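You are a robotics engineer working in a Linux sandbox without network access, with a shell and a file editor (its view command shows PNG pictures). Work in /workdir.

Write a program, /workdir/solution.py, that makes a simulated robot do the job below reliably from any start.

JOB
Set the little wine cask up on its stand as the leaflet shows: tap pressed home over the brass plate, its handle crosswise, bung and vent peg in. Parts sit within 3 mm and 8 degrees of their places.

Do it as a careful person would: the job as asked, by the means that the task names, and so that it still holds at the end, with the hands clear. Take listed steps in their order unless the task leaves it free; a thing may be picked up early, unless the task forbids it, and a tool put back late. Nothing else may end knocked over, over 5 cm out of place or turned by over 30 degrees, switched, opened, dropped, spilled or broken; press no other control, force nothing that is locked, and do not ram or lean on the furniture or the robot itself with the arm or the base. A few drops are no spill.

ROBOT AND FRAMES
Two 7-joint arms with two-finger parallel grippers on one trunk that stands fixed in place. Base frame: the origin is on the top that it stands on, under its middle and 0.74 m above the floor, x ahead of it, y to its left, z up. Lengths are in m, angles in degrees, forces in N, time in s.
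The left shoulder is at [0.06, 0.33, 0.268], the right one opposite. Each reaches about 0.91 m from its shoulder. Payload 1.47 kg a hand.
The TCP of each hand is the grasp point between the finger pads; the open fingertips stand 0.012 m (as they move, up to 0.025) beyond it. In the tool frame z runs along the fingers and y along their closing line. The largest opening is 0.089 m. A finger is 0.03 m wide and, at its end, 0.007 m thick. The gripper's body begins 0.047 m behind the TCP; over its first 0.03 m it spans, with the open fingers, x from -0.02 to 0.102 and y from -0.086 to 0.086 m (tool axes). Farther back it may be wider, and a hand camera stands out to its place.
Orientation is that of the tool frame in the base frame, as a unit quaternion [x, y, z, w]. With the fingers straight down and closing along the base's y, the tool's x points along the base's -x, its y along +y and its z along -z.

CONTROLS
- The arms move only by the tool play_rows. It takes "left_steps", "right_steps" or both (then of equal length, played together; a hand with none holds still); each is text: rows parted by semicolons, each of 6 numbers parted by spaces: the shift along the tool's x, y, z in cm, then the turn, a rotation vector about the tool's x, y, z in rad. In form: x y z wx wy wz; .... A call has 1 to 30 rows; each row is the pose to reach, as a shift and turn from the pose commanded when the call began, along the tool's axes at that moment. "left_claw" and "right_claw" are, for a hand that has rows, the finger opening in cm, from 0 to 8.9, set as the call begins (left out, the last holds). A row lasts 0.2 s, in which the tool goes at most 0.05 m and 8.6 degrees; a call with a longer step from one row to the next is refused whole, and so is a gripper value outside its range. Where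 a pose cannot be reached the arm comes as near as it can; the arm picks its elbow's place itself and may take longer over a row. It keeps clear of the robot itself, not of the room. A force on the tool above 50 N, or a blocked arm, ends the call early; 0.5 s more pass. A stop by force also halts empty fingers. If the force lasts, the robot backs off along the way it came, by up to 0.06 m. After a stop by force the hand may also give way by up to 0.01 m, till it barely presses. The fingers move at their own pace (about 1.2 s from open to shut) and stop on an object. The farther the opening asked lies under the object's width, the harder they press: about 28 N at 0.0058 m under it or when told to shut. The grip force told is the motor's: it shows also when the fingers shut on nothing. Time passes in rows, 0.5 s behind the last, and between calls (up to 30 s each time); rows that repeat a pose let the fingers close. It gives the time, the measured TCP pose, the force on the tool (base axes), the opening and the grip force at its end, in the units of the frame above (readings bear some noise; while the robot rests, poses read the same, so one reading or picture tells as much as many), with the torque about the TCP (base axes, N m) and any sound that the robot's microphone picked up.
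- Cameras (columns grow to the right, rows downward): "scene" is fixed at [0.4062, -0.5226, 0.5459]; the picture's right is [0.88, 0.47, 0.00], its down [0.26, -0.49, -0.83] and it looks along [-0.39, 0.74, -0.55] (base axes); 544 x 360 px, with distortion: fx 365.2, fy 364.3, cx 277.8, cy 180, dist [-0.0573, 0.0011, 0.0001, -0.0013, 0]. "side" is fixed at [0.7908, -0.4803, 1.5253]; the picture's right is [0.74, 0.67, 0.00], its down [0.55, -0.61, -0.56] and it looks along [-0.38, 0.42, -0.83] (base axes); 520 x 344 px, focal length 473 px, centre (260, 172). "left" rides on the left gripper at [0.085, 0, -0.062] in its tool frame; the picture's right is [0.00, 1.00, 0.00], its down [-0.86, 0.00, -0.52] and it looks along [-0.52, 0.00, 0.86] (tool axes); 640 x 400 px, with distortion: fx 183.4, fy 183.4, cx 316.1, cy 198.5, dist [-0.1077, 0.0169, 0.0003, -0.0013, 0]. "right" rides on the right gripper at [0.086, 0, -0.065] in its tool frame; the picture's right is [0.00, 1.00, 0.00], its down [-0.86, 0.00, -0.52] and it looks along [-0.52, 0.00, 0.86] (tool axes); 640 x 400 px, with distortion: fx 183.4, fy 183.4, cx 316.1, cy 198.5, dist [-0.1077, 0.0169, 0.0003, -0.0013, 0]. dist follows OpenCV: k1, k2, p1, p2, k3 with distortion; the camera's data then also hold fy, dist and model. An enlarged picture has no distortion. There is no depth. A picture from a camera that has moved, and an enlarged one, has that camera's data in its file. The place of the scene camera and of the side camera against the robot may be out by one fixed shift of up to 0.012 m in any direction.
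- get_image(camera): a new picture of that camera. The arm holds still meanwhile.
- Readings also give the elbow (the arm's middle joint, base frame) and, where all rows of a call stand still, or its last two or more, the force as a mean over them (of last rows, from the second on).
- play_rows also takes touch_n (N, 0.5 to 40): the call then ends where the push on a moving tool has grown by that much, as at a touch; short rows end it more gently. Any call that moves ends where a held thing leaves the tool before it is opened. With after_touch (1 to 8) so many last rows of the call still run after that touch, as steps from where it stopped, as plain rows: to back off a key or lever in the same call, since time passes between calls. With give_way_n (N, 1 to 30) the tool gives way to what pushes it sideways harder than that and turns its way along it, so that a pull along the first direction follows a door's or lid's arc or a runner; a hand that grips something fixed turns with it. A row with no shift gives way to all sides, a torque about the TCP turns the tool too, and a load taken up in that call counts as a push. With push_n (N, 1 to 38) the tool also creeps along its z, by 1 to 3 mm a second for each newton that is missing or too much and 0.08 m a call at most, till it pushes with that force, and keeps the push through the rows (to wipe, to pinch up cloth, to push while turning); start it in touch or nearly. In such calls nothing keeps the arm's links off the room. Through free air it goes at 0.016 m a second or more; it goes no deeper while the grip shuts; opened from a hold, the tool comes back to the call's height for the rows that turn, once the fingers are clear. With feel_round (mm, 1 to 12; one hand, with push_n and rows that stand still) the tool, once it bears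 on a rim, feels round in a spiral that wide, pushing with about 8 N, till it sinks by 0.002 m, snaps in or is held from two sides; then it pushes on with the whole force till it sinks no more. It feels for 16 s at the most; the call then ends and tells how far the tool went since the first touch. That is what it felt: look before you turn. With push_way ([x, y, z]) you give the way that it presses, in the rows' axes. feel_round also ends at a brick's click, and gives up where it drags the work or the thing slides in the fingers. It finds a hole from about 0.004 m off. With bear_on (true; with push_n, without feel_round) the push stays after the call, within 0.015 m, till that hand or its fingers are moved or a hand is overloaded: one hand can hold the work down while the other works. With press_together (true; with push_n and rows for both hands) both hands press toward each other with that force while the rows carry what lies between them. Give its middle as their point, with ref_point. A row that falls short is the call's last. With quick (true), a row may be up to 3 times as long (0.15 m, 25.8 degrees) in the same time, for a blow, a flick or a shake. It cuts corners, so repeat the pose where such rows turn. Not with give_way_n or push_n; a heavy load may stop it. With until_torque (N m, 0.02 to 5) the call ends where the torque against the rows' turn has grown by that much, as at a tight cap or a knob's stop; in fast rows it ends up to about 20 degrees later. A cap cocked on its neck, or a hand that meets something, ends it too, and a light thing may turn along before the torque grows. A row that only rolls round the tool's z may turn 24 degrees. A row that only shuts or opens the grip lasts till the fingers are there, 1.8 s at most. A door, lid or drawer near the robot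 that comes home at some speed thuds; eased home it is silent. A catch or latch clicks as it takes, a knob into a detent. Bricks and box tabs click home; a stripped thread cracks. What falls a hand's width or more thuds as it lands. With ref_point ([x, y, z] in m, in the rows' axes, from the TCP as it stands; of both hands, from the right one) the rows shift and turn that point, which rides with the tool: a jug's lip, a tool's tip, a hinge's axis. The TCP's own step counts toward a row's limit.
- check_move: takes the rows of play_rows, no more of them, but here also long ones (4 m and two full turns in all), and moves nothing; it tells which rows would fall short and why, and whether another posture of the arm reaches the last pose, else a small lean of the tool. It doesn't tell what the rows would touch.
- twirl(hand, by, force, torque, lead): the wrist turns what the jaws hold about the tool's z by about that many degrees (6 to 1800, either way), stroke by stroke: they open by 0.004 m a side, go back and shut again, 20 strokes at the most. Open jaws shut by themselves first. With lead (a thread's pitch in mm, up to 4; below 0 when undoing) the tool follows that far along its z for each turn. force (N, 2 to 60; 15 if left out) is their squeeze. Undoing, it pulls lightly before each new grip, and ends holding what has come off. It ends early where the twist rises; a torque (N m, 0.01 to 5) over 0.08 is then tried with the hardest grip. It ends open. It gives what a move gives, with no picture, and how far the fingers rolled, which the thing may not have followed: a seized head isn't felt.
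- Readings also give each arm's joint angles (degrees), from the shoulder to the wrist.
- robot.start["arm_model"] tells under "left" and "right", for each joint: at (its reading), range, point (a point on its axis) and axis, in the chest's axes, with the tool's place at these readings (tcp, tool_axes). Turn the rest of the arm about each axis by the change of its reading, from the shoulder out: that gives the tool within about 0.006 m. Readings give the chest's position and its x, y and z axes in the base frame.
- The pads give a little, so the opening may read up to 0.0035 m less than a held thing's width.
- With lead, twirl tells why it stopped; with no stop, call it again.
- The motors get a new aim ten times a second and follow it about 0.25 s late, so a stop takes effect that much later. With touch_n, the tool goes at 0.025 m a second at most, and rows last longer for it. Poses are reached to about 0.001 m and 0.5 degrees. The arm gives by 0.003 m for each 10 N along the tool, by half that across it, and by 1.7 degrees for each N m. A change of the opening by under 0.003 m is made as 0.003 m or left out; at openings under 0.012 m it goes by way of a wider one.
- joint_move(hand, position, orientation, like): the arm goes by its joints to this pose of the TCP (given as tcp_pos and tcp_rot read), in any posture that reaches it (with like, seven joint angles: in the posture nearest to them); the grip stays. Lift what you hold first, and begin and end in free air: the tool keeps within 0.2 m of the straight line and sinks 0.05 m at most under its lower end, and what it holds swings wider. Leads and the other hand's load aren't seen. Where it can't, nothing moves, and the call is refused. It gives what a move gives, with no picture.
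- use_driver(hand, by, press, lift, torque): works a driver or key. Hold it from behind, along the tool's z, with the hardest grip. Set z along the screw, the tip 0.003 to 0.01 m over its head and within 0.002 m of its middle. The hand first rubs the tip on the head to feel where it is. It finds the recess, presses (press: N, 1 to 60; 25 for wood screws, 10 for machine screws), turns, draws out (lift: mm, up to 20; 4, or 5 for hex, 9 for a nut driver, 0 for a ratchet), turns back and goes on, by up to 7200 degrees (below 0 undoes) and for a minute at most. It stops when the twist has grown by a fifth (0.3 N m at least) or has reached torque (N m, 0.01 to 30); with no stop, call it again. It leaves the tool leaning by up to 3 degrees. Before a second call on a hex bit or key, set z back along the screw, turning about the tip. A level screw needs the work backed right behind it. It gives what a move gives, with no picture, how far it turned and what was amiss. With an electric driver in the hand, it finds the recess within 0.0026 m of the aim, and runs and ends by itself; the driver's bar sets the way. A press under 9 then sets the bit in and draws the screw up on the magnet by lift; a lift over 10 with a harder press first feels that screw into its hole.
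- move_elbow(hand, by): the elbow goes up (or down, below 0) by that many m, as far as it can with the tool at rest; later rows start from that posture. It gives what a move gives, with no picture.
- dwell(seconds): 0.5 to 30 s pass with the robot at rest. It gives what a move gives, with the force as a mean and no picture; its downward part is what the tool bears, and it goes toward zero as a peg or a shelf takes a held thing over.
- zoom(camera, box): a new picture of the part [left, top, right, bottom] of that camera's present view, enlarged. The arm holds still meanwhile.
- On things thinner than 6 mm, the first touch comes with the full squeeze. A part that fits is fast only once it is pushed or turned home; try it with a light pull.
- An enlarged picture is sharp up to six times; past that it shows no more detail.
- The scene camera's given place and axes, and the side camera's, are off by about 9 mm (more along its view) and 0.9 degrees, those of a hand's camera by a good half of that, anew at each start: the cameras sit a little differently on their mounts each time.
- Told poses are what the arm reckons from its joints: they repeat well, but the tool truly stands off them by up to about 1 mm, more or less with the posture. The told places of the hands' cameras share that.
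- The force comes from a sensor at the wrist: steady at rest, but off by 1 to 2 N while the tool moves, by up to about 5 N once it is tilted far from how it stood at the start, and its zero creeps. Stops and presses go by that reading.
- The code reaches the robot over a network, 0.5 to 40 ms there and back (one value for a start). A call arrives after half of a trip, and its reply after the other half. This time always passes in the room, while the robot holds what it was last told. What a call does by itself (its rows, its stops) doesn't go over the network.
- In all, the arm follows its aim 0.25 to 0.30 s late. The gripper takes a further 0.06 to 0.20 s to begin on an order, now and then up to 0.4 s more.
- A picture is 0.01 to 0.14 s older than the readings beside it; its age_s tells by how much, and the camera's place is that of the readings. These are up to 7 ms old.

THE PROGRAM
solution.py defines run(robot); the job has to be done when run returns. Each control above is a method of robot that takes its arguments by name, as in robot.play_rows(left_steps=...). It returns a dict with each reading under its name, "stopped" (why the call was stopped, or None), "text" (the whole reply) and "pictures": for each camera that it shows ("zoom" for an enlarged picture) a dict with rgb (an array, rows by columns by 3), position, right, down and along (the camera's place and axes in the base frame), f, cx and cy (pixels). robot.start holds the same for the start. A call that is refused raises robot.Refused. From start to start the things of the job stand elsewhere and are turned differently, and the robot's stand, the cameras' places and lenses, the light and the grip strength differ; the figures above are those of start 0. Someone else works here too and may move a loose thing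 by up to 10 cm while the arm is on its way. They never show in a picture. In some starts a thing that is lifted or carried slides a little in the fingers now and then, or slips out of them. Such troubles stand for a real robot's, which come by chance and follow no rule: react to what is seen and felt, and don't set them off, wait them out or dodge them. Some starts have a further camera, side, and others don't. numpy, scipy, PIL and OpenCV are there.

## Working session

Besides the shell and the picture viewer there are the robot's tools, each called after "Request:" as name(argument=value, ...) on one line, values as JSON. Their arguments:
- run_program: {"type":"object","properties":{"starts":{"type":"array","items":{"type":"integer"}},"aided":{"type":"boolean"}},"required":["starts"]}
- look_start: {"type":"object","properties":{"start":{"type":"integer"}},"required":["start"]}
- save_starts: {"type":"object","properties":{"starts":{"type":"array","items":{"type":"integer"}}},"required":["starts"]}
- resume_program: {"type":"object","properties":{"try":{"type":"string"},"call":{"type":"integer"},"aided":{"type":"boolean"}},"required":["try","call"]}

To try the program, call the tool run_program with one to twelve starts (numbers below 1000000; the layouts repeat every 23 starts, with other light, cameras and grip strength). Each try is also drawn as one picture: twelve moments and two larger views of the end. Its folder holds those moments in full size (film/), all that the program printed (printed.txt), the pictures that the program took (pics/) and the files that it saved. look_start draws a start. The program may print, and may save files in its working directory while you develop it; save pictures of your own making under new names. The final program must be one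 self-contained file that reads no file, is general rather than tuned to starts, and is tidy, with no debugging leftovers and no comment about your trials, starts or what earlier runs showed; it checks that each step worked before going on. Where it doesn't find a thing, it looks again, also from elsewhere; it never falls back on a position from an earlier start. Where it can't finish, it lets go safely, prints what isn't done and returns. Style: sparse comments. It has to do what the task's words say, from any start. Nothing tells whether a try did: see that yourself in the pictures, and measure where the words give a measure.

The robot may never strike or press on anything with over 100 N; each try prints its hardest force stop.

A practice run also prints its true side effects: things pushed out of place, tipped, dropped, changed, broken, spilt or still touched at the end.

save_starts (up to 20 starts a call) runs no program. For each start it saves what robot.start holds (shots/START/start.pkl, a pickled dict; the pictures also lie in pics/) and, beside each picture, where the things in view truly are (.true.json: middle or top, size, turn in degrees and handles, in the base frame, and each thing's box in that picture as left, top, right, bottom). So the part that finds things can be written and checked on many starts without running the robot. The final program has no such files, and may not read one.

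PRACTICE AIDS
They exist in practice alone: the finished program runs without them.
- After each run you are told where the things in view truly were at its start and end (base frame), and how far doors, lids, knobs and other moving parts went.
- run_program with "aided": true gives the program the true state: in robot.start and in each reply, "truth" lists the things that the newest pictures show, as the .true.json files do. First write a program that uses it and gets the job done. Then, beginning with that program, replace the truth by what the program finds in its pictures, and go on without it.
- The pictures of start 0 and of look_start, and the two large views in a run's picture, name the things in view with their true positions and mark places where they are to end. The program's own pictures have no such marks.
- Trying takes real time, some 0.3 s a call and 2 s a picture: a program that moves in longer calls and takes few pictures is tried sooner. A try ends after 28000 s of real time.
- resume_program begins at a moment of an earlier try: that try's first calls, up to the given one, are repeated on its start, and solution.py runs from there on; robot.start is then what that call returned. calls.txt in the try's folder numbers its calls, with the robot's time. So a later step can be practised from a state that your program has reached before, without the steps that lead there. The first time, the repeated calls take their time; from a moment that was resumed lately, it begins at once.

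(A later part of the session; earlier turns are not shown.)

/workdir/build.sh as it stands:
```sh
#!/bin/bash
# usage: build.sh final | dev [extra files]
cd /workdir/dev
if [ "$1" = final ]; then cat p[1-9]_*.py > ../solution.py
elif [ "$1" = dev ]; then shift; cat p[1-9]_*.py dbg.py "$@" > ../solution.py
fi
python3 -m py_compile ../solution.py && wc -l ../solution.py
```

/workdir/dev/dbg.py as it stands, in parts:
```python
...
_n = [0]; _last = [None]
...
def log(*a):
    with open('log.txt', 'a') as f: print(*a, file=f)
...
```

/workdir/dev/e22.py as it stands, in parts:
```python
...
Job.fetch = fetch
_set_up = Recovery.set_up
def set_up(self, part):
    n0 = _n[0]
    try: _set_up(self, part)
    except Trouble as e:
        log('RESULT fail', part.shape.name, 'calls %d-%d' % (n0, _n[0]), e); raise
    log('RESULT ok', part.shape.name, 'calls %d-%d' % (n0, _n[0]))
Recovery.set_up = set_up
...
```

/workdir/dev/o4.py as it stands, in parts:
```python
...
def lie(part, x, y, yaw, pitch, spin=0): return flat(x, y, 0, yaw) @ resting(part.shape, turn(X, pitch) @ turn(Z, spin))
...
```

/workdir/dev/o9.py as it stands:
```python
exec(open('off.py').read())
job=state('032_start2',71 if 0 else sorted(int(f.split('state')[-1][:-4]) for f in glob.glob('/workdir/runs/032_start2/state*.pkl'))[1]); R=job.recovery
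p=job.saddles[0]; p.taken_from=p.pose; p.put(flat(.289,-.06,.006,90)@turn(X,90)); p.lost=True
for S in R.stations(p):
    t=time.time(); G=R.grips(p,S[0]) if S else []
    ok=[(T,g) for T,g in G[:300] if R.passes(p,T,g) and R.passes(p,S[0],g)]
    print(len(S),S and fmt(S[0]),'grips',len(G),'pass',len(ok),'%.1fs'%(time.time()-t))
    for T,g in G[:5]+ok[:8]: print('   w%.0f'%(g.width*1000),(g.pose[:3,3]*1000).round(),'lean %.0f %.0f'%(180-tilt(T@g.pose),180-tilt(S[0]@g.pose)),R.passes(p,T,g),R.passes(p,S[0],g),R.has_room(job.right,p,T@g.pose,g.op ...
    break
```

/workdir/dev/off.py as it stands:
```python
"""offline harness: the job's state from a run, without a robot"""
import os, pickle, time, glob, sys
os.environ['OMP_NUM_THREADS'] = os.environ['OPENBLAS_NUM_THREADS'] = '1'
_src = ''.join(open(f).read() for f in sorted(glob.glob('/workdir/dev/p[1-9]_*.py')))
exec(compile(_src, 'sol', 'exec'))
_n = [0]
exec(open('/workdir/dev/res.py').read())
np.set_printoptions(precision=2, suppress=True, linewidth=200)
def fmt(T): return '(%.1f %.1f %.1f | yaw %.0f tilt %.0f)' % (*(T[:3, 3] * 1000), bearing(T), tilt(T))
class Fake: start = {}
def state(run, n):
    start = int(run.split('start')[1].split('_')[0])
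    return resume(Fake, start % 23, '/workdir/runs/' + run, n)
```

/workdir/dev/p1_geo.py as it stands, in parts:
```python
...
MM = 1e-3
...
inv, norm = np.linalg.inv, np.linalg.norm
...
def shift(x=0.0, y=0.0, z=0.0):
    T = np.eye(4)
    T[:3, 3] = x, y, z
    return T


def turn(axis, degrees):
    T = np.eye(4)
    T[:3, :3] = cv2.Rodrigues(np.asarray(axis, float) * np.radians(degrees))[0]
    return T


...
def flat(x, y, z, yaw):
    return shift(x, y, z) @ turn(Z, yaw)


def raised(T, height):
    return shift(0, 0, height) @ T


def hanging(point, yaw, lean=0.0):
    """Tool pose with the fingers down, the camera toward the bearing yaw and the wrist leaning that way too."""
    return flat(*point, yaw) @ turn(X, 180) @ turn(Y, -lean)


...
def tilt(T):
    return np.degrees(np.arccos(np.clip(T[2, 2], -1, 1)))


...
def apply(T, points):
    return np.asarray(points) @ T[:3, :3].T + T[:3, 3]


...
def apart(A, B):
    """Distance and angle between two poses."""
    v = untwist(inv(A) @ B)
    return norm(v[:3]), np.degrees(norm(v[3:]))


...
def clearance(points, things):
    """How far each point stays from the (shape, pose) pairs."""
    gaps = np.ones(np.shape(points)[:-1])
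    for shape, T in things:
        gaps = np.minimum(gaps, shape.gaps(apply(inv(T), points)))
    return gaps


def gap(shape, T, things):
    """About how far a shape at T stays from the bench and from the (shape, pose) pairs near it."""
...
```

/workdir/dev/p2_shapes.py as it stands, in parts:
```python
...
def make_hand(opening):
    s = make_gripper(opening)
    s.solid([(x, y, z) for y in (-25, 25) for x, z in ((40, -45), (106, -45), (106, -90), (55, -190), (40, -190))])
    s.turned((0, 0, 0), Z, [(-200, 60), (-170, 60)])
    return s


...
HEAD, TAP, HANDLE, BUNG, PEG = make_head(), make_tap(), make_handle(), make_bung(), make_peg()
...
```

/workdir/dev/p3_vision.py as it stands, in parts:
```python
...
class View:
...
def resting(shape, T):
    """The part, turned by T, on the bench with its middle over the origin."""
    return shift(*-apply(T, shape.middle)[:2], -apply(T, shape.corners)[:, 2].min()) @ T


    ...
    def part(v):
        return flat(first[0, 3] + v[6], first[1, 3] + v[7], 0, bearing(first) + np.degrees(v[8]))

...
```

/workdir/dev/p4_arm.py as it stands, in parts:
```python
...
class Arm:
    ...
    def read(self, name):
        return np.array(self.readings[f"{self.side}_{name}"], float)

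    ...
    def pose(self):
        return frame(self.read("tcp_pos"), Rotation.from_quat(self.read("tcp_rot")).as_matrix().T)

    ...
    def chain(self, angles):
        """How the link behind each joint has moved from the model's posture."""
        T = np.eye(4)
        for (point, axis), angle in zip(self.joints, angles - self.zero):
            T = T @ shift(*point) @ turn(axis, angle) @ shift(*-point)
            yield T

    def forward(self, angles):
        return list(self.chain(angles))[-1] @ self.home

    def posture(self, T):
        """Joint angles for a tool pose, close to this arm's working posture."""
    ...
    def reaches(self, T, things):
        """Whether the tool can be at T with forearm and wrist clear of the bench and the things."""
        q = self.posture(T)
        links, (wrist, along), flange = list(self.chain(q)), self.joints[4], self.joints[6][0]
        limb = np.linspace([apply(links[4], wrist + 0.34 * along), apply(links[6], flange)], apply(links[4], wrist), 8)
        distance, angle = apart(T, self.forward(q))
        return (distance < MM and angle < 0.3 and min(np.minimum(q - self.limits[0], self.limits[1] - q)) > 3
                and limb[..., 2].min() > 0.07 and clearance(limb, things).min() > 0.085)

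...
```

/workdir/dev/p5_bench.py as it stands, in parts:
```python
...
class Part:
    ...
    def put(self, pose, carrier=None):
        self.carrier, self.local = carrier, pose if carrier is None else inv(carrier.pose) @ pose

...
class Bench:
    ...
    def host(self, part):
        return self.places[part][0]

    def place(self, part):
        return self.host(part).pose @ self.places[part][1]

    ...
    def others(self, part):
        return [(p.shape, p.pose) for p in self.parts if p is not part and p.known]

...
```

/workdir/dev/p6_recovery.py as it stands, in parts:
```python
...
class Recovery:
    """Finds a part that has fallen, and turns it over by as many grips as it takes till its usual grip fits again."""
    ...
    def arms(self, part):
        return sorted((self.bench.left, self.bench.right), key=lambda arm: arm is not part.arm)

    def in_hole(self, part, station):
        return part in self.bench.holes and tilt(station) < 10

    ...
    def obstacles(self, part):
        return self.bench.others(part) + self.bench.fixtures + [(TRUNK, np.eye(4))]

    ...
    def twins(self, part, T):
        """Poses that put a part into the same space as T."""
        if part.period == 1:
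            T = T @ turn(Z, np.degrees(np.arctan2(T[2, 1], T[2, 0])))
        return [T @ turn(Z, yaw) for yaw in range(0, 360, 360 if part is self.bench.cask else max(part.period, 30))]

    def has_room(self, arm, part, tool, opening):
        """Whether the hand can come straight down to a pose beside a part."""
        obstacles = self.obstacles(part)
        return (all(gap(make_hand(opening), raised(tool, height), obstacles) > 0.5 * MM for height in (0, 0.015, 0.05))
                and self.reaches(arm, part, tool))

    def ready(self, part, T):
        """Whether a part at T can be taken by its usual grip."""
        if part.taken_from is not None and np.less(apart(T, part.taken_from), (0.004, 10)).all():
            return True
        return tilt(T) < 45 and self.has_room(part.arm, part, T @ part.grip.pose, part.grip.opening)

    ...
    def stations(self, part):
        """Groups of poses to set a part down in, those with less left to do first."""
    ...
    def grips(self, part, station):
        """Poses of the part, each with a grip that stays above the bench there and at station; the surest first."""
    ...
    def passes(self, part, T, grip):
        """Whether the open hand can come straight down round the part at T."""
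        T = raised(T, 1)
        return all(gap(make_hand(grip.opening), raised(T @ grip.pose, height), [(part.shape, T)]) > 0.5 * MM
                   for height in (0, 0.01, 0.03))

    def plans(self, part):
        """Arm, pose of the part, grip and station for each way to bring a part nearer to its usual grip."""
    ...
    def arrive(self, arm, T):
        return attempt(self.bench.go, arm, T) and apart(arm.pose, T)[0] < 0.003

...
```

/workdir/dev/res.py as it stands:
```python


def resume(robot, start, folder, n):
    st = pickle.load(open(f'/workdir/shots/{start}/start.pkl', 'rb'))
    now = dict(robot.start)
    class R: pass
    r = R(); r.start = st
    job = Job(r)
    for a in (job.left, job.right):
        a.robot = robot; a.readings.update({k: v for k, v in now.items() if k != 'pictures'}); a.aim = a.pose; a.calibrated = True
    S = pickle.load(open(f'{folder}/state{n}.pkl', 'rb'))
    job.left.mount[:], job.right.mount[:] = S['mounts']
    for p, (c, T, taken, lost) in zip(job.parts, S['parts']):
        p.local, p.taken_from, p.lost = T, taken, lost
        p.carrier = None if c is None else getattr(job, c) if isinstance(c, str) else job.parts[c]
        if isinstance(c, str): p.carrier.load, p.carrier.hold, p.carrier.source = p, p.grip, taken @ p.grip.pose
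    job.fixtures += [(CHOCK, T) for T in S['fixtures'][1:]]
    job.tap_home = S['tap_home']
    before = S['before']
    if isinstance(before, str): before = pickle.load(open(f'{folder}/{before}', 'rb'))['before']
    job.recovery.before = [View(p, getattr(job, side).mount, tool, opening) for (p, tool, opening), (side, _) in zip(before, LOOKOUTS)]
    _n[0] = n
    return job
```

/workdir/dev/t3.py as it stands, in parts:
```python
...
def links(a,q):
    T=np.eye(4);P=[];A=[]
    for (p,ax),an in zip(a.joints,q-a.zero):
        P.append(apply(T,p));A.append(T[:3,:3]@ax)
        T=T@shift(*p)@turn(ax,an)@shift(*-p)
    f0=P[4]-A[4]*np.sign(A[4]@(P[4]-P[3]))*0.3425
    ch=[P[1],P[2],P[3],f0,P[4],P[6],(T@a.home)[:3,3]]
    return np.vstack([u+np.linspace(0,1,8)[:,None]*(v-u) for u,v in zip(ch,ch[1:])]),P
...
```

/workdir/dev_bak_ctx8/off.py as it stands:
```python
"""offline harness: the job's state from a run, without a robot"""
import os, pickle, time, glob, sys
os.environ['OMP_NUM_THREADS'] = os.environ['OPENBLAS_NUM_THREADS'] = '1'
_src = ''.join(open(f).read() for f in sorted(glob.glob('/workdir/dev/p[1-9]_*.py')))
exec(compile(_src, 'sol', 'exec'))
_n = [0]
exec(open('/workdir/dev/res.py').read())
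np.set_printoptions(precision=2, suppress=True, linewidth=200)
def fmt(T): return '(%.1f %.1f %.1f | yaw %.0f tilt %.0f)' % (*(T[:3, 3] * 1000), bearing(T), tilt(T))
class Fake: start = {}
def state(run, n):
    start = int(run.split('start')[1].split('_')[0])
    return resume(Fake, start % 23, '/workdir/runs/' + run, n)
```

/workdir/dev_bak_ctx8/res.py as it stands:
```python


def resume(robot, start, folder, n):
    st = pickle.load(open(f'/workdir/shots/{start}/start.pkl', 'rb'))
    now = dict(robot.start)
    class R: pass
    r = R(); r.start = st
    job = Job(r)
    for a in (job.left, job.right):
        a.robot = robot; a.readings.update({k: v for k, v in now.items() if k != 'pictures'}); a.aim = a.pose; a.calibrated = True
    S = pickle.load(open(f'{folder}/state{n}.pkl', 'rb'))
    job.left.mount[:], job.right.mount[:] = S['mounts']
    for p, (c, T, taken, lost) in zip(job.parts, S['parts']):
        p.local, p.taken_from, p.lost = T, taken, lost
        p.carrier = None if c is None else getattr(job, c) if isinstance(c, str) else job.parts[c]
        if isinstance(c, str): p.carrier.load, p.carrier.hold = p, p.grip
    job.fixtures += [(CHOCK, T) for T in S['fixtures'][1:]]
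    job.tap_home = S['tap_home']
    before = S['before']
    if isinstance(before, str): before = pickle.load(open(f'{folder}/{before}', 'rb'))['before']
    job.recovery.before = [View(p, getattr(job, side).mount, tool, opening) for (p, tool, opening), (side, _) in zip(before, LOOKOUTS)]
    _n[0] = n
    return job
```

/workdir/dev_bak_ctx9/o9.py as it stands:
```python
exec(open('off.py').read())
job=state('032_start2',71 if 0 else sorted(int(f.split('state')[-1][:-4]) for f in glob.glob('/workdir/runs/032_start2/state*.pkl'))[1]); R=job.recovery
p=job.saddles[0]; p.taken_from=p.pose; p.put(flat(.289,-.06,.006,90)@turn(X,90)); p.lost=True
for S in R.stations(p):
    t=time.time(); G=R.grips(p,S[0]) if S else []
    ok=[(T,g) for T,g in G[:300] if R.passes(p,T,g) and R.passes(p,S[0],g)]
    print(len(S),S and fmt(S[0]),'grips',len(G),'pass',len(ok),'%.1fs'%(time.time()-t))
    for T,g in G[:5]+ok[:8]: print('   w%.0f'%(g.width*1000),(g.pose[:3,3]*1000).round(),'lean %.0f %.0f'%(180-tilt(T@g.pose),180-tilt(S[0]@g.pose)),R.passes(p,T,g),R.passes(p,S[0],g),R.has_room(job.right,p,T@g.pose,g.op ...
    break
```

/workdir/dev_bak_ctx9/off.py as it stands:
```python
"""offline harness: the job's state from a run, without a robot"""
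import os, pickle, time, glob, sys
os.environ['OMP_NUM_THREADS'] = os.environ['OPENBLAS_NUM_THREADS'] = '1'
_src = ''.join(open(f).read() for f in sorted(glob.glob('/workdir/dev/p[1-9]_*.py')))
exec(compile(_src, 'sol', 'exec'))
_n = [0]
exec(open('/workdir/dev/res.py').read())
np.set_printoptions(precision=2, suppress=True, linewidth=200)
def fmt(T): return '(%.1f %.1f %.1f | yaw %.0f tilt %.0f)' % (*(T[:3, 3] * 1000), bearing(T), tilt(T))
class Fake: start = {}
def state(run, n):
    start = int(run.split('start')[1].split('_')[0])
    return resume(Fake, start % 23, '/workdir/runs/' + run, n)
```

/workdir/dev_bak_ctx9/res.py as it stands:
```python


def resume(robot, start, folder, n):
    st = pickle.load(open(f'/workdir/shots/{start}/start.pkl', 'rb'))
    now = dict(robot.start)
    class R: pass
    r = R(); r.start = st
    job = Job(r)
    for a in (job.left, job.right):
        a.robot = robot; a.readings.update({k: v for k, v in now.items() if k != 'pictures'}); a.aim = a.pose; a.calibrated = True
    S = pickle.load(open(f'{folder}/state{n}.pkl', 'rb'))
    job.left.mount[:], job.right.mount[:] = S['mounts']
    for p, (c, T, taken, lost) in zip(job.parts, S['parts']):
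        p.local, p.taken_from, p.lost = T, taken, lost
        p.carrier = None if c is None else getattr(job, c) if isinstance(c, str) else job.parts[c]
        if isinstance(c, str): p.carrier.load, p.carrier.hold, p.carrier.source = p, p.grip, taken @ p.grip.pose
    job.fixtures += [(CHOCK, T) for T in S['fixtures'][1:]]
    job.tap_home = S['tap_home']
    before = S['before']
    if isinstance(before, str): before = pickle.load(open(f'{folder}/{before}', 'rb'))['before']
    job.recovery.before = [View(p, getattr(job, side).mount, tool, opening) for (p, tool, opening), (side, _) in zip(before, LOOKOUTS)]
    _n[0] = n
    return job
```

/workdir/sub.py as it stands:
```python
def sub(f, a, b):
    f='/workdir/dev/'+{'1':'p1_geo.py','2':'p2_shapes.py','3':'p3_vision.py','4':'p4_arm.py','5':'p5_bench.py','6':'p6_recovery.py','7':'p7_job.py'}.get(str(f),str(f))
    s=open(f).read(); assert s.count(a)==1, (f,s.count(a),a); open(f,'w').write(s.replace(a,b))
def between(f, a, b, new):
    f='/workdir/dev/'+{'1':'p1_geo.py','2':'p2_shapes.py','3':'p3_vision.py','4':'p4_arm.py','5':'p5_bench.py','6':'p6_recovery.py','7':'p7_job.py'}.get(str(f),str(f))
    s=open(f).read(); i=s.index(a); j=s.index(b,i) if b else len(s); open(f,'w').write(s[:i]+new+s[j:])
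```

```bash
cd /workdir/dev; cat > o11.py <<'E'
exec(open('off.py').read())
job=state('032_start2',68); R=job.recovery
p=job.saddles[0]; p.taken_from=p.pose; p.put(flat(.289,-.06,.006,90)@turn(X,90)); p.lost=True
for q in job.parts: print(q.shape.name, fmt(q.pose))
S=next(R.stations(p)); G=R.grips(p,S[0])
for T,g in G[:12]:
  tool=T@g.pose
  for arm in (job.right,job.left):
    q=arm.posture(tool); links=list(arm.chain(q)); (wrist,along),fl=arm.joints[4],arm.joints[6][0]
    limb=np.linspace([apply(links[4], wrist + 0.34 * along), apply(links[6], fl)], apply(links[4], wrist), 8)
    print(arm.side,fmt(tool),'gaps',[round(1000*gap(make_hand(g.opening),raised(tool,h),R.obstacles(p)),1) for h in (0,.015,.05)],q.round(),np.round(apart(tool,arm.forward(q)),3),'limb z %.0f cl %.0f'%(limb[...,2].min()*1000,1000*clearance(limb,job.others(p)+job.fixtures).min()))
E
python3 o11.py
```

```text
base (240.2 109.7 0.0 | yaw 116 tilt 0)
rack (174.5 -119.9 0.0 | yaw -90 tilt 0)
tray (224.2 446.1 0.2 | yaw 89 tilt 0)
saddle (289.0 -60.0 6.0 | yaw 90 tilt 90)
saddle (139.5 -119.9 -0.0 | yaw -90 tilt 0)
rail (262.7 -129.7 -0.1 | yaw 103 tilt 0)
cask (60.2 150.1 58.2 | yaw 90 tilt 0)
tap (223.4 366.1 30.8 | yaw 89 tilt 2)
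handle (223.9 421.1 18.2 | yaw 89 tilt 0)
bung (224.5 476.1 18.1 | yaw 89 tilt 0)
vent peg (225.0 526.1 18.1 | yaw 89 tilt 0)
right (337.3 -33.6 29.3 | yaw 180 tilt 135) gaps [np.float64(1.7), np.float64(16.7), np.float64(32.2)] [   3.   41.   35.  108.    4.   74. -144.] [0. 0.] limb z -6 cl 115
left (337.3 -33.6 29.3 | yaw 180 tilt 135) gaps [np.float64(1.7), np.float64(16.7), np.float64(32.2)] [  69.  135.  224.   97.  182.  168. -133.] [0.   0.01] limb z 39 cl 19
right (337.3 -86.4 29.3 | yaw 180 tilt 135) gaps [np.float64(1.7), np.float64(16.7), np.float64(49.1)] [  -1.   36.   33.  114.    4.   74. -150.] [0. 0.] limb z -17 cl 148
left (337.3 -86.4 29.3 | yaw 180 tilt 135) gaps [np.float64(1.7), np.float64(16.7), np.float64(49.1)] [  67.  132.  219.   87.  189.  161. -125.] [0.   0.01] limb z 51 cl 31
right (339.3 -86.4 28.7 | yaw 180 tilt 130) gaps [np.float64(1.7), np.float64(16.7), np.float64(50.5)] [  -1.   41.   32.  109.    4.   79. -150.] [0. 0.] limb z -25 cl 160
left (339.3 -86.4 28.7 | yaw 180 tilt 130) gaps [np.float64(1.7), np.float64(16.7), np.float64(50.5)] [ 230.  -92. -228.   26.  258. -111.   31.] [0.04 3.61] limb z 135 cl 119
right (339.3 -33.6 28.7 | yaw 180 tilt 130) gaps [np.float64(1.7), np.float64(16.7), np.float64(32.0)] [   3.   46.   35.  103.    4.   79. -144.] [0. 0.] limb z -13 cl 113
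left (339.3 -33.6 28.7 | yaw 180 tilt 130) gaps [np.float64(1.7), np.float64(16.7), np.float64(32.0)] [ 209.  -99.  -91.   26.  128. -109.   59.] [0.01 1.1 ] limb z 129 cl 109
right (337.3 -86.4 29.3 | yaw 180 tilt 135) gaps [np.float64(1.7), np.float64(16.7), np.float64(49.1)] [  -1.   36.   33.  114.    4.   74. -150.] [0. 0.] limb z -17 cl 148
left (337.3 -86.4 29.3 | yaw 180 tilt 135) gaps [np.float64(1.7), np.float64(16.7), np.float64(49.1)] [  67.  132.  219.   87.  189.  161. -125.] [0.   0.01] limb z 51 cl 31
right (339.3 -86.4 28.7 | yaw 180 tilt 130) gaps [np.float64(1.7), np.float64(16.7), np.float64(50.5)] [  -1.   41.   32.  109.    4.   79. -150.] [0. 0.] limb z -25 cl 160
left (339.3 -86.4 28.7 | yaw 180 tilt 130) gaps [np.float64(1.7), np.float64(16.7), np.float64(50.5)] [ 230.  -92. -228.   26.  258. -111.   31.] [0.04 3.61] limb z 135 cl 119
right (341.3 -33.6 27.8 | yaw 180 tilt 125) gaps [np.float64(1.7), np.float64(16.7), np.float64(31.9)] [   3.   50.   35.   98.    5.   85. -144.] [0. 0.] limb z -22 cl 117
left (341.3 -33.6 27.8 | yaw 180 tilt 125) gaps [np.float64(1.7), np.float64(16.7), np.float64(31.9)] [ 209.  -99. -102.   24.  142. -108.   56.] [0.02 2.  ] limb z 121 cl 101
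right (341.3 -33.6 27.8 | yaw 180 tilt 125) gaps [np.float64(1.7), np.float64(16.7), np.float64(31.9)] [   3.   50.   35.   98.    5.   85. -144.] [0. 0.] limb z -22 cl 117
left (341.3 -33.6 27.8 | yaw 180 tilt 125) gaps [np.float64(1.7), np.float64(16.7), np.float64(31.9)] [ 209.  -99. -102.   24.  142. -108.   56.] [0.02 2.  ] limb z 121 cl 101
right (343.1 -33.6 26.9 | yaw 180 tilt 120) gaps [np.float64(1.7), np.float64(16.7), np.float64(31.7)] [   3.   55.   35.   92.    5.   90. -144.] [0. 0.] limb z -34 cl 121
left (343.1 -33.6 26.9 | yaw 180 tilt 120) gaps [np.float64(1.7), np.float64(16.7), np.float64(31.7)] [ 225.  -96. -226.   27.  258. -119.   27.] [0.03 2.67] limb z 107 cl 93
right (343.1 -33.6 26.9 | yaw 180 tilt 120) gaps [np.float64(1.7), np.float64(16.7), np.float64(31.7)] [   3.   55.   35.   92.    5.   90. -144.] [0. 0.] limb z -34 cl 121
left (343.1 -33.6 26.9 | yaw 180 tilt 120) gaps [np.float64(1.7), np.float64(16.7), np.float64(31.7)] [ 225.  -96. -226.   27.  258. -119.   27.] [0.03 2.67] limb z 107 cl 93
right (337.3 -33.6 29.3 | yaw 180 tilt 135) gaps [np.float64(1.7), np.float64(16.7), np.float64(32.2)] [   3.   41.   35.  108.    4.   74. -144.] [0. 0.] limb z -6 cl 115
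left (337.3 -33.6 29.3 | yaw 180 tilt 135) gaps [np.float64(1.7), np.float64(16.7), np.float64(32.2)] [  69.  135.  224.   97.  182.  168. -133.] [0.   0.01] limb z 39 cl 19
right (339.3 -33.6 28.7 | yaw 180 tilt 130) gaps [np.float64(1.7), np.float64(16.7), np.float64(32.0)] [   3.   46.   35.  103.    4.   79. -144.] [0. 0.] limb z -13 cl 113
left (339.3 -33.6 28.7 | yaw 180 tilt 130) gaps [np.float64(1.7), np.float64(16.7), np.float64(32.0)] [ 209.  -99.  -91.   26.  128. -109.   59.] [0.01 1.1 ] limb z 129 cl 109
```

```bash
cd /workdir; cat > /tmp/ed.py <<'E'
import sys; sys.path.insert(0,'/workdir')
from sub import *
sub(4,'''        links, (wrist, along), flange = list(self.chain(q)), self.joints[4], self.joints[6][0]
        limb = np.linspace([apply(links[4], wrist + 0.34 * along), apply(links[6], flange)], apply(links[4], wrist), 8)
''','''        links, ((elbow, _), (wrist, along), _, (flange, _)) = list(self.chain(q)), self.joints[3:]
        forearm = apply(links[3], [wrist, wrist + (elbow - wrist) @ along * along])
        limb = np.linspace(forearm[0], [forearm[1], apply(links[6], flange)], 8)
''')
E
python3 /tmp/ed.py; cd dev; python3 o9.py | head -6; ls ../runs/031_start102/state*; (timeout 550 python3 o7.py 1 031_start102 $(ls ../runs/031_start102/ | grep state | sed 's/[^0-9]//g' | sort -n | sed -n 2p) saddle rail > /tmp/a.txt 2>&1 &  timeout 550 python3 o7.py 1 031_start102 $(ls ../runs/031_start102/ | grep state | sed 's/[^0-9]//g' | sort -n | sed -n 8p) tap handle bung peg > /tmp/b.txt 2>&1; wait); cat /tmp/a.txt /tmp/b.txt
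```

```text
38 (324.5 -60.0 0.0 | yaw 0 tilt 0) grips 24 pass 24 0.9s
   w39 [-26. -23.  48.] lean 45 45 True True True
   w39 [-26.  23.  48.] lean 45 45 True True True
   w39 [ 26. -23.  50.] lean 50 40 True True True
   w39 [-26. -23.  50.] lean 50 40 True True True
   w39 [ 26. -23.  48.] lean 45 45 True True True
../runs/031_start102/state109.pkl
../runs/031_start102/state137.pkl
../runs/031_start102/state160.pkl
../runs/031_start102/state171.pkl
../runs/031_start102/state221.pkl
../runs/031_start102/state229.pkl
../runs/031_start102/state303.pkl
../runs/031_start102/state364.pkl
../runs/031_start102/state432.pkl
../runs/031_start102/state478.pkl
../runs/031_start102/state48.pkl
../runs/031_start102/state519.pkl
../runs/031_start102/state522.pkl
../runs/031_start102/state529.pkl
../runs/031_start102/state60.pkl
../runs/031_start102/state87.pkl
saddle (90, 0) (196 29) right w39 leans 0 0 -> (325.1 306.0 6.0 | yaw 180 tilt 90) 24s
saddle (90, 0) (313 -56) right w39 leans 50 40 -> (325.1 340.0 0.0 | yaw 15 tilt 0) 17s
saddle (90, 0) (287 -256) right w39 leans 45 45 -> (325.1 340.0 0.0 | yaw 30 tilt 0) 17s
saddle (180, 0) (306 -195) right w50 leans 90 0 -> (291.1 340.0 6.0 | yaw 90 tilt 90) 22s
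saddle (180, 0) (300 -192) right w50 leans 90 0 -> (291.1 340.0 6.0 | yaw 90 tilt 90) 23s
saddle (180, 0) (165 -222) right w12 leans 30 60 -> (333.9 467.2 46.0 | yaw -120 tilt 90) 27s
rail (90, 0) (334 -100) right w20 leans 0 90 -> (315.1 -100.0 58.0 | yaw 135 tilt 90) 39s
rail (90, 0) (308 -131) right w20 leans 0 90 -> (315.1 -140.0 58.0 | yaw 135 tilt 90) 49s
rail (90, 0) (271 -140) right w20 leans 0 90 -> (315.1 -140.0 58.0 | yaw 135 tilt 90) 44s
rail (180, 0) (291 -152) right w12 leans 0 90 -> (325.1 -170.0 58.0 | yaw -135 tilt 90) 33s
rail (180, 0) (344 -159) right w12 leans 0 90 -> (325.1 -170.0 58.0 | yaw -135 tilt 90) 36s
rail (180, 0) (304 -134) right w12 leans 0 90 -> (325.1 -150.0 58.0 | yaw -135 tilt 90) 34s
tap (91, 0) (136 153) left w10 leans 26 25 -> (313.6 340.0 17.0 | yaw 90 tilt 90) 17s
tap (91, 0) (254 322) left w58 leans 4 5 -> (313.6 340.0 9.0 | yaw 90 tilt 90) 27s
tap (91, 0) (169 248) left w10 leans 9 10 -> (313.6 340.0 17.0 | yaw 90 tilt 90) 23s
tap (91, 180) (304 324) left w10 leans 1 0 -> (313.6 300.0 9.0 | yaw -90 tilt 90) 7s
tap (91, 180) (188 253) left w58 leans 46 45 -> (224.5 366.1 45.2 | yaw 89 tilt 2) 2s
tap (91, 180) (182 256) NO PLAN 19s
tap (174, 0) (315 282) left w10 leans 19 65 -> (304.9 491.9 9.0 | yaw -135 tilt 90) 2s
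tap (174, 0) (345 314) left w10 leans 19 65 -> (303.5 557.4 9.0 | yaw -150 tilt 90) 2s
tap (174, 0) (203 314) left w10 leans 19 65 -> (304.9 451.9 9.0 | yaw -135 tilt 90) 2s
handle (103, 90) (173 403) left w30 leans 7 20 -> (283.1 400.0 7.0 | yaw 135 tilt 90) 9s
handle (103, 90) (134 442) left w30 leans 7 20 -> (283.1 420.0 7.0 | yaw 135 tilt 90) 8s
handle (103, 90) (160 457) left w30 leans 13 90 -> (279.0 234.6 104.1 | yaw -134 tilt 0) 7s
bung (65, 0) (176 480) left w26 leans 5 20 -> (285.6 480.0 13.0 | yaw 135 tilt 90) 47s
bung (65, 0) (180 478) left w26 leans 0 25 -> (285.6 480.0 13.0 | yaw 135 tilt 90) 12s
bung (65, 0) (184 448) NO PLAN 14s
bung (180, 0) (115 616) NO PLAN 110s
bung (180, 0) (146 504) NO PLAN 87s
bung (180, 0) (185 496) left w16 leans 55 35 -> (285.6 580.0 21.0 | yaw 135 tilt 90) 31s
bung (90, 0) (186 521) left w26 leans 0 0 -> (285.6 520.0 13.0 | yaw 135 tilt 90) 64s
bung (90, 0) (191 507) NO PLAN 12s
bung (90, 0) (265 454) NO PLAN 14s
```

```bash
cd /workdir/dev; grep -n "def reaches" -A9 p4_arm.py; cat o4.py | head -20; cat > o12.py <<'E'
exec(open('off.py').read())
job=state('031_start102',229); R=job.recovery
for q in job.parts: print(q.shape.name, fmt(q.pose))
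arm=job.left
hole=job.tray.pose@shift(.03,0,.025)
for yaw in range(-180,180,45):
  row=[]
  for lean in (-65,-55,-45,45,55,65):
    tool=hanging(hole[:3,3]+(0,0,.02),yaw,lean)
    q=arm.posture(tool); links=list(arm.chain(q)); (elbow,_),(wrist,along),_,(fl,_)=arm.joints[3:]
    fa=apply(links[3],[wrist,wrist+(elbow-wrist)@along*along]); limb=np.linspace(fa[0],[fa[1],apply(links[6],fl)],8)
    d,a=apart(tool,arm.forward(q)); lim=min(np.minimum(q-arm.limits[0],arm.limits[1]-q))
    row.append('%3d:%s g%4.0f z%4.0f c%4.0f'%(lean,'ok' if d<MM and a<.3 and lim>3 else '--',1000*gap(make_hand(.034),tool,R.obstacles(job.bung)),limb[...,2].min()*1000,1000*clearance(limb,job.others(job.bung)+job.fixtures).min()))
  print('%4d'%yaw,' | '.join(row))
E
python3 o12.py
```

```text
92:    def reaches(self, T, things):
93-        """Whether the tool can be at T with forearm and wrist clear of the bench and the things."""
94-        q = self.posture(T)
95-        links, ((elbow, _), (wrist, along), _, (flange, _)) = list(self.chain(q)), self.joints[3:]
96-        forearm = apply(links[3], [wrist, wrist + (elbow - wrist) @ along * along])
97-        limb = np.linspace(forearm[0], [forearm[1], apply(links[6], flange)], 8)
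98-        distance, angle = apart(T, self.forward(q))
99-        return (distance < MM and angle < 0.3 and min(np.minimum(q - self.limits[0], self.limits[1] - q)) > 3
100-                and limb[..., 2].min() > 0.07 and clearance(limb, things).min() > 0.085)
101-
from off import *
def show(job, part, T, name):
    part.put(T); part.lost = True; t = time.time(); n = 0
    for p in islice(job.recovery.plans(part), 2): n += 1; print(name, p[0].side, 'pick', fmt(p[1] @ p[2].pose), 'w', p[2].width, 'station', fmt(p[3]), 'tool', fmt(p[3] @ p[2].pose), '%.0fs' % (time.time() - t))
    if not n: print(name, 'NO PLAN %.0fs' % (time.time() - t))
def lie(part, x, y, yaw, pitch, spin=0): return flat(x, y, 0, yaw) @ resting(part.shape, turn(X, pitch) @ turn(Z, spin))
if __name__ == '__main__':
    for run, n in (('028_start14', 61), ('028_start3', 60)):
        n = int(sorted(glob.glob(f'/workdir/runs/{run}/state*.pkl'), key=lambda f: int(f.split('state')[1][:-4]))[1].split('state')[1][:-4])
        for name, T in (('handle', (.26, .33, 30, 103, 90)), ('handle', (.29, .5, 120, 180, 0)), ('bung', (.28, .507, 0, 180)), ('bung', (.28, .4, 70, 90)), ('peg', (.28, .437, 176, 88)), ('peg', (.12, .55, 60, 88))):
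            job = state(run, n); part = getattr(job, name)
            for p in job.holes:
                if p is part: break
                p.local = None
            show(job, part, lie(part, *T), name)
base (262.4 165.6 -0.4 | yaw 76 tilt 0)
rack (175.1 -119.6 -0.1 | yaw -90 tilt 0)
tray (225.4 446.1 0.2 | yaw 89 tilt 0)
saddle (266.4 179.5 4.0 | yaw -14 tilt 0)
saddle (246.2 101.5 4.5 | yaw -14 tilt 0)
rail (256.9 141.4 25.7 | yaw 76 tilt 1)
cask (256.6 141.1 103.6 | yaw 76 tilt 0)
tap (281.0 234.0 83.6 | yaw 75 tilt 1)
handle (225.1 421.1 18.2 | yaw 89 tilt 0)
bung (225.8 476.1 18.2 | yaw 89 tilt 0)
vent peg (226.3 526.1 18.1 | yaw 89 tilt 0)
-180 -65:ok g   3 z  83 c 114 | -55:ok g   0 z 131 c 108 | -45:ok g  -1 z 151 c 113 |  45:ok g  -1 z 151 c  50 |  55:ok g -16 z 131 c  24 |  65:ok g -32 z 108 c -32
-135 -65:ok g   3 z  89 c  88 | -55:ok g   0 z 131 c  96 | -45:ok g  -1 z 151 c 116 |  45:-- g -33 z 151 c  99 |  55:-- g -47 z 118 c -31 |  65:ok g -56 z  82 c -27
 -90 -65:ok g   1 z 108 c  58 | -55:ok g   0 z 131 c  68 | -45:ok g  -1 z 151 c 101 |  45:ok g  -8 z 151 c  52 |  55:ok g -16 z 131 c  25 |  65:ok g -32 z  87 c -18
 -45 -65:ok g   3 z 108 c  -3 | -55:ok g   0 z 131 c  39 | -45:ok g  -1 z 151 c  68 |  45:ok g  -1 z 151 c 113 |  55:ok g -16 z 131 c  93 |  65:ok g -32 z  89 c  82
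   0 -65:ok g   3 z 108 c -32 | -55:ok g   0 z 131 c  24 | -45:ok g  -1 z 151 c  50 |  45:ok g  -1 z 151 c 113 |  55:ok g -16 z 131 c 108 |  65:ok g -32 z  83 c 114
  45 -65:ok g -56 z  82 c -27 | -55:-- g -47 z 118 c -31 | -45:-- g -33 z 151 c  99 |  45:ok g  -1 z 151 c 116 |  55:ok g -16 z 131 c  96 |  65:ok g -32 z  89 c  88
  90 -65:ok g  -4 z  87 c -17 | -55:ok g   0 z 131 c  25 | -45:ok g  -1 z 151 c  52 |  45:ok g  -1 z 151 c 101 |  55:ok g -16 z 131 c  68 |  65:ok g -32 z 108 c  58
 135 -65:ok g  -1 z  88 c  81 | -55:ok g   0 z 131 c  93 | -45:ok g  -1 z 151 c 113 |  45:ok g  -1 z 151 c  68 |  55:ok g -16 z 131 c  39 |  65:ok g -32 z 108 c  -3
```

```bash
cd /workdir/dev; cat > o13.py <<'E'
from o4 import *
# chains of plans from random landings
rng = np.random.default_rng(int(sys.argv[1])); run = sys.argv[2]
ns = sorted(int(f.split('state')[-1][:-4]) for f in glob.glob(f'/workdir/runs/{run}/state*.pkl'))
WAYS = {'tap': [(91, 0), (91, 180)], 'handle': [(103, 90)] * 2, 'bung': [(65, 0), (180, 0), (65, 0)], 'peg': [(88, 0)] * 2, 'rail': [(90, 0)] * 2, 'saddle': [(90, 0)] * 2}
for name in sys.argv[3:]:
    for way in WAYS[name]:
        for _ in range(2):
            job = state(run, ns[1] if name == 'saddle' else ns[3] if name == 'rail' else ns[7]); part = job.saddles[0] if name == 'saddle' else getattr(job, name); R = job.recovery
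            if part in job.holes:
                for p in job.holes:
                    if p is part: break
                    p.put(job.place(p), job.host(p))
            c = part.pose[:2, 3]; part.taken_from = part.pose; part.lost = True
            for _ in range(99):
                T = lie(part, *(c + rng.normal(0, .045, 2)), rng.uniform(0, 360), *way)
                if clearance(apply(T, part.shape.skin), R.obstacles(part)).min() > 0 and T[0, 3] < R.reach_ahead + .03: break
            part.put(T); t = time.time(); out = '%s %s (%.0f %.0f)' % (name, way, *(T[:2, 3] * 1000))
            for k in range(4):
                p = next(R.plans(part), None)
                if p is None: out += ' NO PLAN'; break
                out += ' %s w%.0f %.0f/%.0f>(%.0f %.0f %.0f t%.0f)' % (p[0].side[0], p[2].width * 1000, 180 - tilt(p[1] @ p[2].pose), 180 - tilt(p[3] @ p[2].pose), *(p[3][:3, 3] * 1000), tilt(p[3]))
                S = p[3]
                if R.in_hole(part, S) or any(R.ready(part, T) for T in R.twins(part, S)): out += ' OK'; break
                if part is job.bung and abs(tilt(S) - 90) < 5: S = shift(*S[:2, 3]) @ resting(BUNG, turn(np.cross(Z, S[:3, 2]), -25) @ shift(*-S[:3, 3]) @ S)
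                if part is job.handle and abs(tilt(S) - 90) < 5 and abs(S[2, 1]) < .5: S = shift(*S[:2, 3]) @ resting(HANDLE, turn(np.cross(Z, S[:3, 2]), 13) @ shift(*-S[:3, 3]) @ S)
                part.put(S)
            print(out, '%.0fs' % (time.time() - t), flush=True)
E
(python3 o13.py 1 031_start102 saddle rail tap handle bung peg > /tmp/a.txt 2>&1 &  python3 o13.py 2 031_start103 saddle rail tap handle bung peg > /tmp/b.txt 2>&1; wait); cat /tmp/a.txt; echo; cat /tmp/b.txt
```

```text
Still running in the background as job /tmp/bash_jobs.1000/9e441ea37bc1 (pid 9398).
```

```bash
cat /tmp/a.txt; echo; cat /tmp/b.txt
```

```text
saddle (90, 0) (196 29) r w39 0/0>(325 306 6 t90) l w39 50/40>(325 340 0 t0) OK 49s
saddle (90, 0) (313 -56) r w39 50/40>(325 340 0 t0) OK 19s
saddle (90, 0) (287 -256) r w39 45/45>(325 340 0 t0) OK 18s
saddle (90, 0) (337 -208) r w39 0/0>(325 306 6 t90) l w39 50/40>(325 340 0 t0) OK 54s
rail (90, 0) (341 -188) r w20 0/90>(315 -180 58 t90) r w12 25/65>(325 -180 0 t0) OK 63s
rail (90, 0) (291 -87) r w20 0/90>(315 -80 58 t90) r w12 25/65>(325 -80 0 t0) OK 71s
rail (90, 0) (308 -138) r w20 0/90>(315 -140 58 t90) r w12 25/65>(325 -140 0 t0) OK 80s
rail (90, 0) (312 -166) r w20 0/90>(315 -160 58 t90) r w12 25/65>(325 -160 0 t0) OK 75s
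tap (91, 0) (346 310) l w10 1/0>(334 340 9 t90) l w58 30/60>(224 366 45 t2) OK 15s
tap (91, 0) (297 332) l w58 26/65>(224 366 45 t2) OK 29s
tap (91, 180) (273 315) l w58 31/60>(224 366 45 t2) OK 4s
tap (91, 180) (343 359) l w58 21/70>(224 366 45 t2) OK 8s
handle (103, 90) (171 446) l w30 13/90>(279 235 104 t0) OK 8s
handle (103, 90) (279 464) l w30 13/90>(279 235 104 t0) OK 8s
handle (103, 90) (270 379) l w9 13/0>(283 380 7 t90) l w30 13/90>(279 235 104 t0) OK 18s
handle (103, 90) (175 426) l w9 13/0>(283 420 7 t90) l w30 13/90>(279 235 104 t0) OK 18s
bung (65, 0) (175 451) l w26 15/10>(286 460 13 t90) l w26 0/65>(226 476 25 t0) OK 16s
bung (65, 0) (159 519) l w26 0/65>(226 476 25 t0) OK 5s
bung (180, 0) (262 487) l w16 55/35>(306 540 21 t90) l w26 0/65>(226 476 25 t0) OK 34s
bung (180, 0) (273 518) NO PLAN 84s
bung (65, 0) (307 484) l w26 0/65>(226 476 25 t0) OK 5s
bung (65, 0) (265 477) NO PLAN 12s
peg (88, 0) (145 471) l w13 2/0>(284 480 6 t90) l w13 0/0>(284 480 6 t90) l w13 0/0>(284 480 6 t90) l w13 0/0>(284 480 6 t90) 333s

saddle (90, 0) (170 -181) r w39 45/45>(275 280 0 t0) OK 20s
saddle (90, 0) (74 -251) l w39 0/0>(241 280 6 t90) r w39 45/45>(275 280 0 t0) OK 44s
saddle (90, 0) (237 -22) r w39 0/0>(241 280 6 t90) r w39 45/45>(275 280 0 t0) OK 45s
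saddle (90, 0) (224 -80) r w39 45/45>(275 280 0 t0) OK 20s
rail (90, 0) (290 -241) r w20 0/90>(265 -160 58 t90) r w12 25/65>(275 -160 0 t0) OK 18s
rail (90, 0) (301 -124) r w20 0/90>(265 -200 58 t90) r w12 25/65>(275 -200 0 t0) OK 16s
rail (90, 0) (277 -83) r w20 0/90>(265 -180 58 t90) r w12 25/65>(275 -180 0 t0) OK 17s
rail (90, 0) (292 -120) r w20 0/90>(265 -200 58 t90) r w12 25/65>(275 -200 0 t0) OK 16s
tap (91, 0) (201 292) r w58 11/80>(176 365 46 t2) OK 18s
tap (91, 0) (68 245) NO PLAN 20s
tap (91, 180) (259 153) l w58 21/70>(176 365 46 t2) OK 2s
tap (91, 180) (63 209) NO PLAN 22s
handle (103, 90) (135 478) l w30 13/90>(169 174 104 t0) OK 7s
handle (103, 90) (240 435) l w30 13/90>(169 174 104 t0) OK 7s
handle (103, 90) (130 411) l w30 22/35>(254 418 7 t90) l w30 8/95>(169 174 104 t0) OK 15s
handle (103, 90) (94 440) l w30 13/90>(169 174 104 t0) OK 5s
bung (65, 0) (219 422) l w26 0/25>(235 420 13 t90) l w26 10/55>(175 475 25 t0) OK 16s
bung (65, 0) (218 490) l w26 0/65>(175 475 25 t0) OK 5s
bung (180, 0) (137 484) l w16 55/35>(235 560 21 t90) l w26 0/65>(175 475 25 t0) OK 39s
bung (180, 0) (224 506) NO PLAN 108s
bung (65, 0) (218 495) l w26 0/65>(175 475 25 t0) OK 5s
bung (65, 0) (135 475) NO PLAN 14s
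peg (88, 0) (184 636) l w13 2/90>(159 79 175 t0) OK 8s
peg (88, 0) (290 605) l w13 2/90>(159 79 175 t0) OK 8s
peg (88, 0) (251 529) l w13 2/90>(159 79 175 t0) OK 8s
peg (88, 0) (143 530) NO PLAN 11s
```

```bash
cd /workdir; pkill -f o13.py; cat > /tmp/ed.py <<'E'
import sys; sys.path.insert(0,'/workdir')
from sub import *
between(6,'''                for aside, depth in product((0, -6, 6''','''        return [f[1:] for f in sorted(found''','''                for aside in (0, -6, 6, -9, 9, -12, 12) if max(leans) < 100 else ():
                    for depth in 14, 9, 6, 4.5, 3:
                        pose = G @ shift(aside * MM, 0, depth * MM - tip)
                        x, _, z = apply(inv(pose), proud).T
                        if (all(apply(P @ pose, hand)[:, 2].min() > 1.2 * MM for P in (T, station))
                                and not any((abs(x) < 0.0165) & (z < tip + MM))):
                            cost = (0.08 * leans[0] + 0.03 * leans[1] + 30 * abs((T @ G)[2, 1]) + 60 * lever
                                    - min(15 - abs(aside), depth) + self.random.normal(0, 0.3))
                            found.append((cost, T, faces._replace(pose=pose)))
                            break
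''')
between(6,'''            for arm in self.arms(part):
                untried''','''    def arrive(''','''            for arm in self.arms(part):
                untried, attitudes = list(stations), set()
                for T, grip in grips:
                    attitude = tuple(grip.pose[2, :3].round(2))
                    if attitude not in attitudes and self.has_room(arm, part, T @ grip.pose, grip.opening):
                        attitudes.add(attitude)
                        for k, station in enumerate(untried):
                            if self.has_room(arm, part, station @ grip.pose, grip.opening):
                                yield arm, T, grip, untried.pop(k)
                                break

''')
E
python3 /tmp/ed.py; cd dev; cat > o14.py <<'E'
from o4 import *
job=state('031_start102',229); R=job.recovery
for p in (job.handle,job.bung): p.put(job.place(p),job.host(p))
part=job.peg; part.taken_from=part.pose; part.lost=True; part.put(lie(part,.284,.48,135,88))
for S in R.stations(part):
    t=time.time(); G=R.grips(part,S[0]); ok=[(T,g) for T,g in G[:300] if R.passes(part,T,g) and R.passes(part,S[0],g)]
    print(len(S),fmt(S[0]),len(G),len(ok),sorted({(round(180-tilt(T@g.pose)),round(180-tilt(S[0]@g.pose))) for T,g in ok}),time.time()-t)
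    if tilt(S[0])>45: break
t=time.time(); p=next(R.plans(part)); print(p[0].side,fmt(p[1]@p[2].pose),fmt(p[3]),fmt(p[3]@p[2].pose),time.time()-t)
E
python3 o14.py
```

```text
24 (256.5 141.2 175.1 | yaw 76 tilt 0) 274 274 [(2, 90), (3, 85), (7, 95), (8, 80), (12, 100), (13, 75), (18, 70), (23, 65), (28, 60), (33, 55), (38, 50), (43, 45), (48, 40), (53, 35), (58, 30), (63, 25), (68, 20)] 1.798612356185913
24 (226.3 526.1 25.6 | yaw 89 tilt 0) 58 58 [(3, 85), (8, 80), (13, 75), (18, 70), (23, 65), (28, 60), (33, 55), (38, 50), (48, 40), (53, 35), (58, 30), (63, 25), (68, 20)] 1.0695886611938477
72 (284.1 480.0 6.5 | yaw 135 tilt 90) 172 172 [(2, 0), (3, 5), (7, 5), (8, 10), (12, 10), (13, 15), (17, 15), (18, 20), (22, 20), (23, 25), (27, 25), (28, 30), (32, 30), (33, 35), (37, 35), (38, 40), (42, 40), (43, 45), (47, 45), (48, 50), (52, 50), (53, 55), (57, 55), (58, 60), (62, 60), (63, 65), (67, 65), (68, 70)] 1.469339370727539
left (295.4 491.4 30.7 | yaw -135 tilt 137) (256.5 141.2 175.1 | yaw -14 tilt 0) (233.2 147.2 193.1 | yaw 166 tilt 135) 8.004177808761597
```

```bash
cd /workdir; cat > /tmp/ed.py <<'E'
import sys; sys.path.insert(0,'/workdir')
from sub import *
sub(6,'attitude = tuple(grip.pose[2, :3].round(2))','attitude = tuple(grip.pose[:3, :3].round(2).flat)')
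sub('e22.py','''        log('RESULT fail', part.shape.name, 'calls %d-%d' % (n0, _n[0]), e); raise
''','''        log('RESULT fail', part.shape.name, 'calls %d-%d' % (n0, _n[0]), e); _fails.append(1)
        if isinstance(e, Lost) or len(_fails) > 1: raise SystemError('abort')
        raise
''')
sub('e22.py','_set_up = Recovery.set_up','_set_up, _fails = Recovery.set_up, []')
E
python3 /tmp/ed.py; echo '{"parts":["saddle0","tap","handle","bung","peg"],"count":2,"transit":0.3}' > dev/which.json; ./build.sh dev res.py e22.py
```

```text
2070 ../solution.py
```

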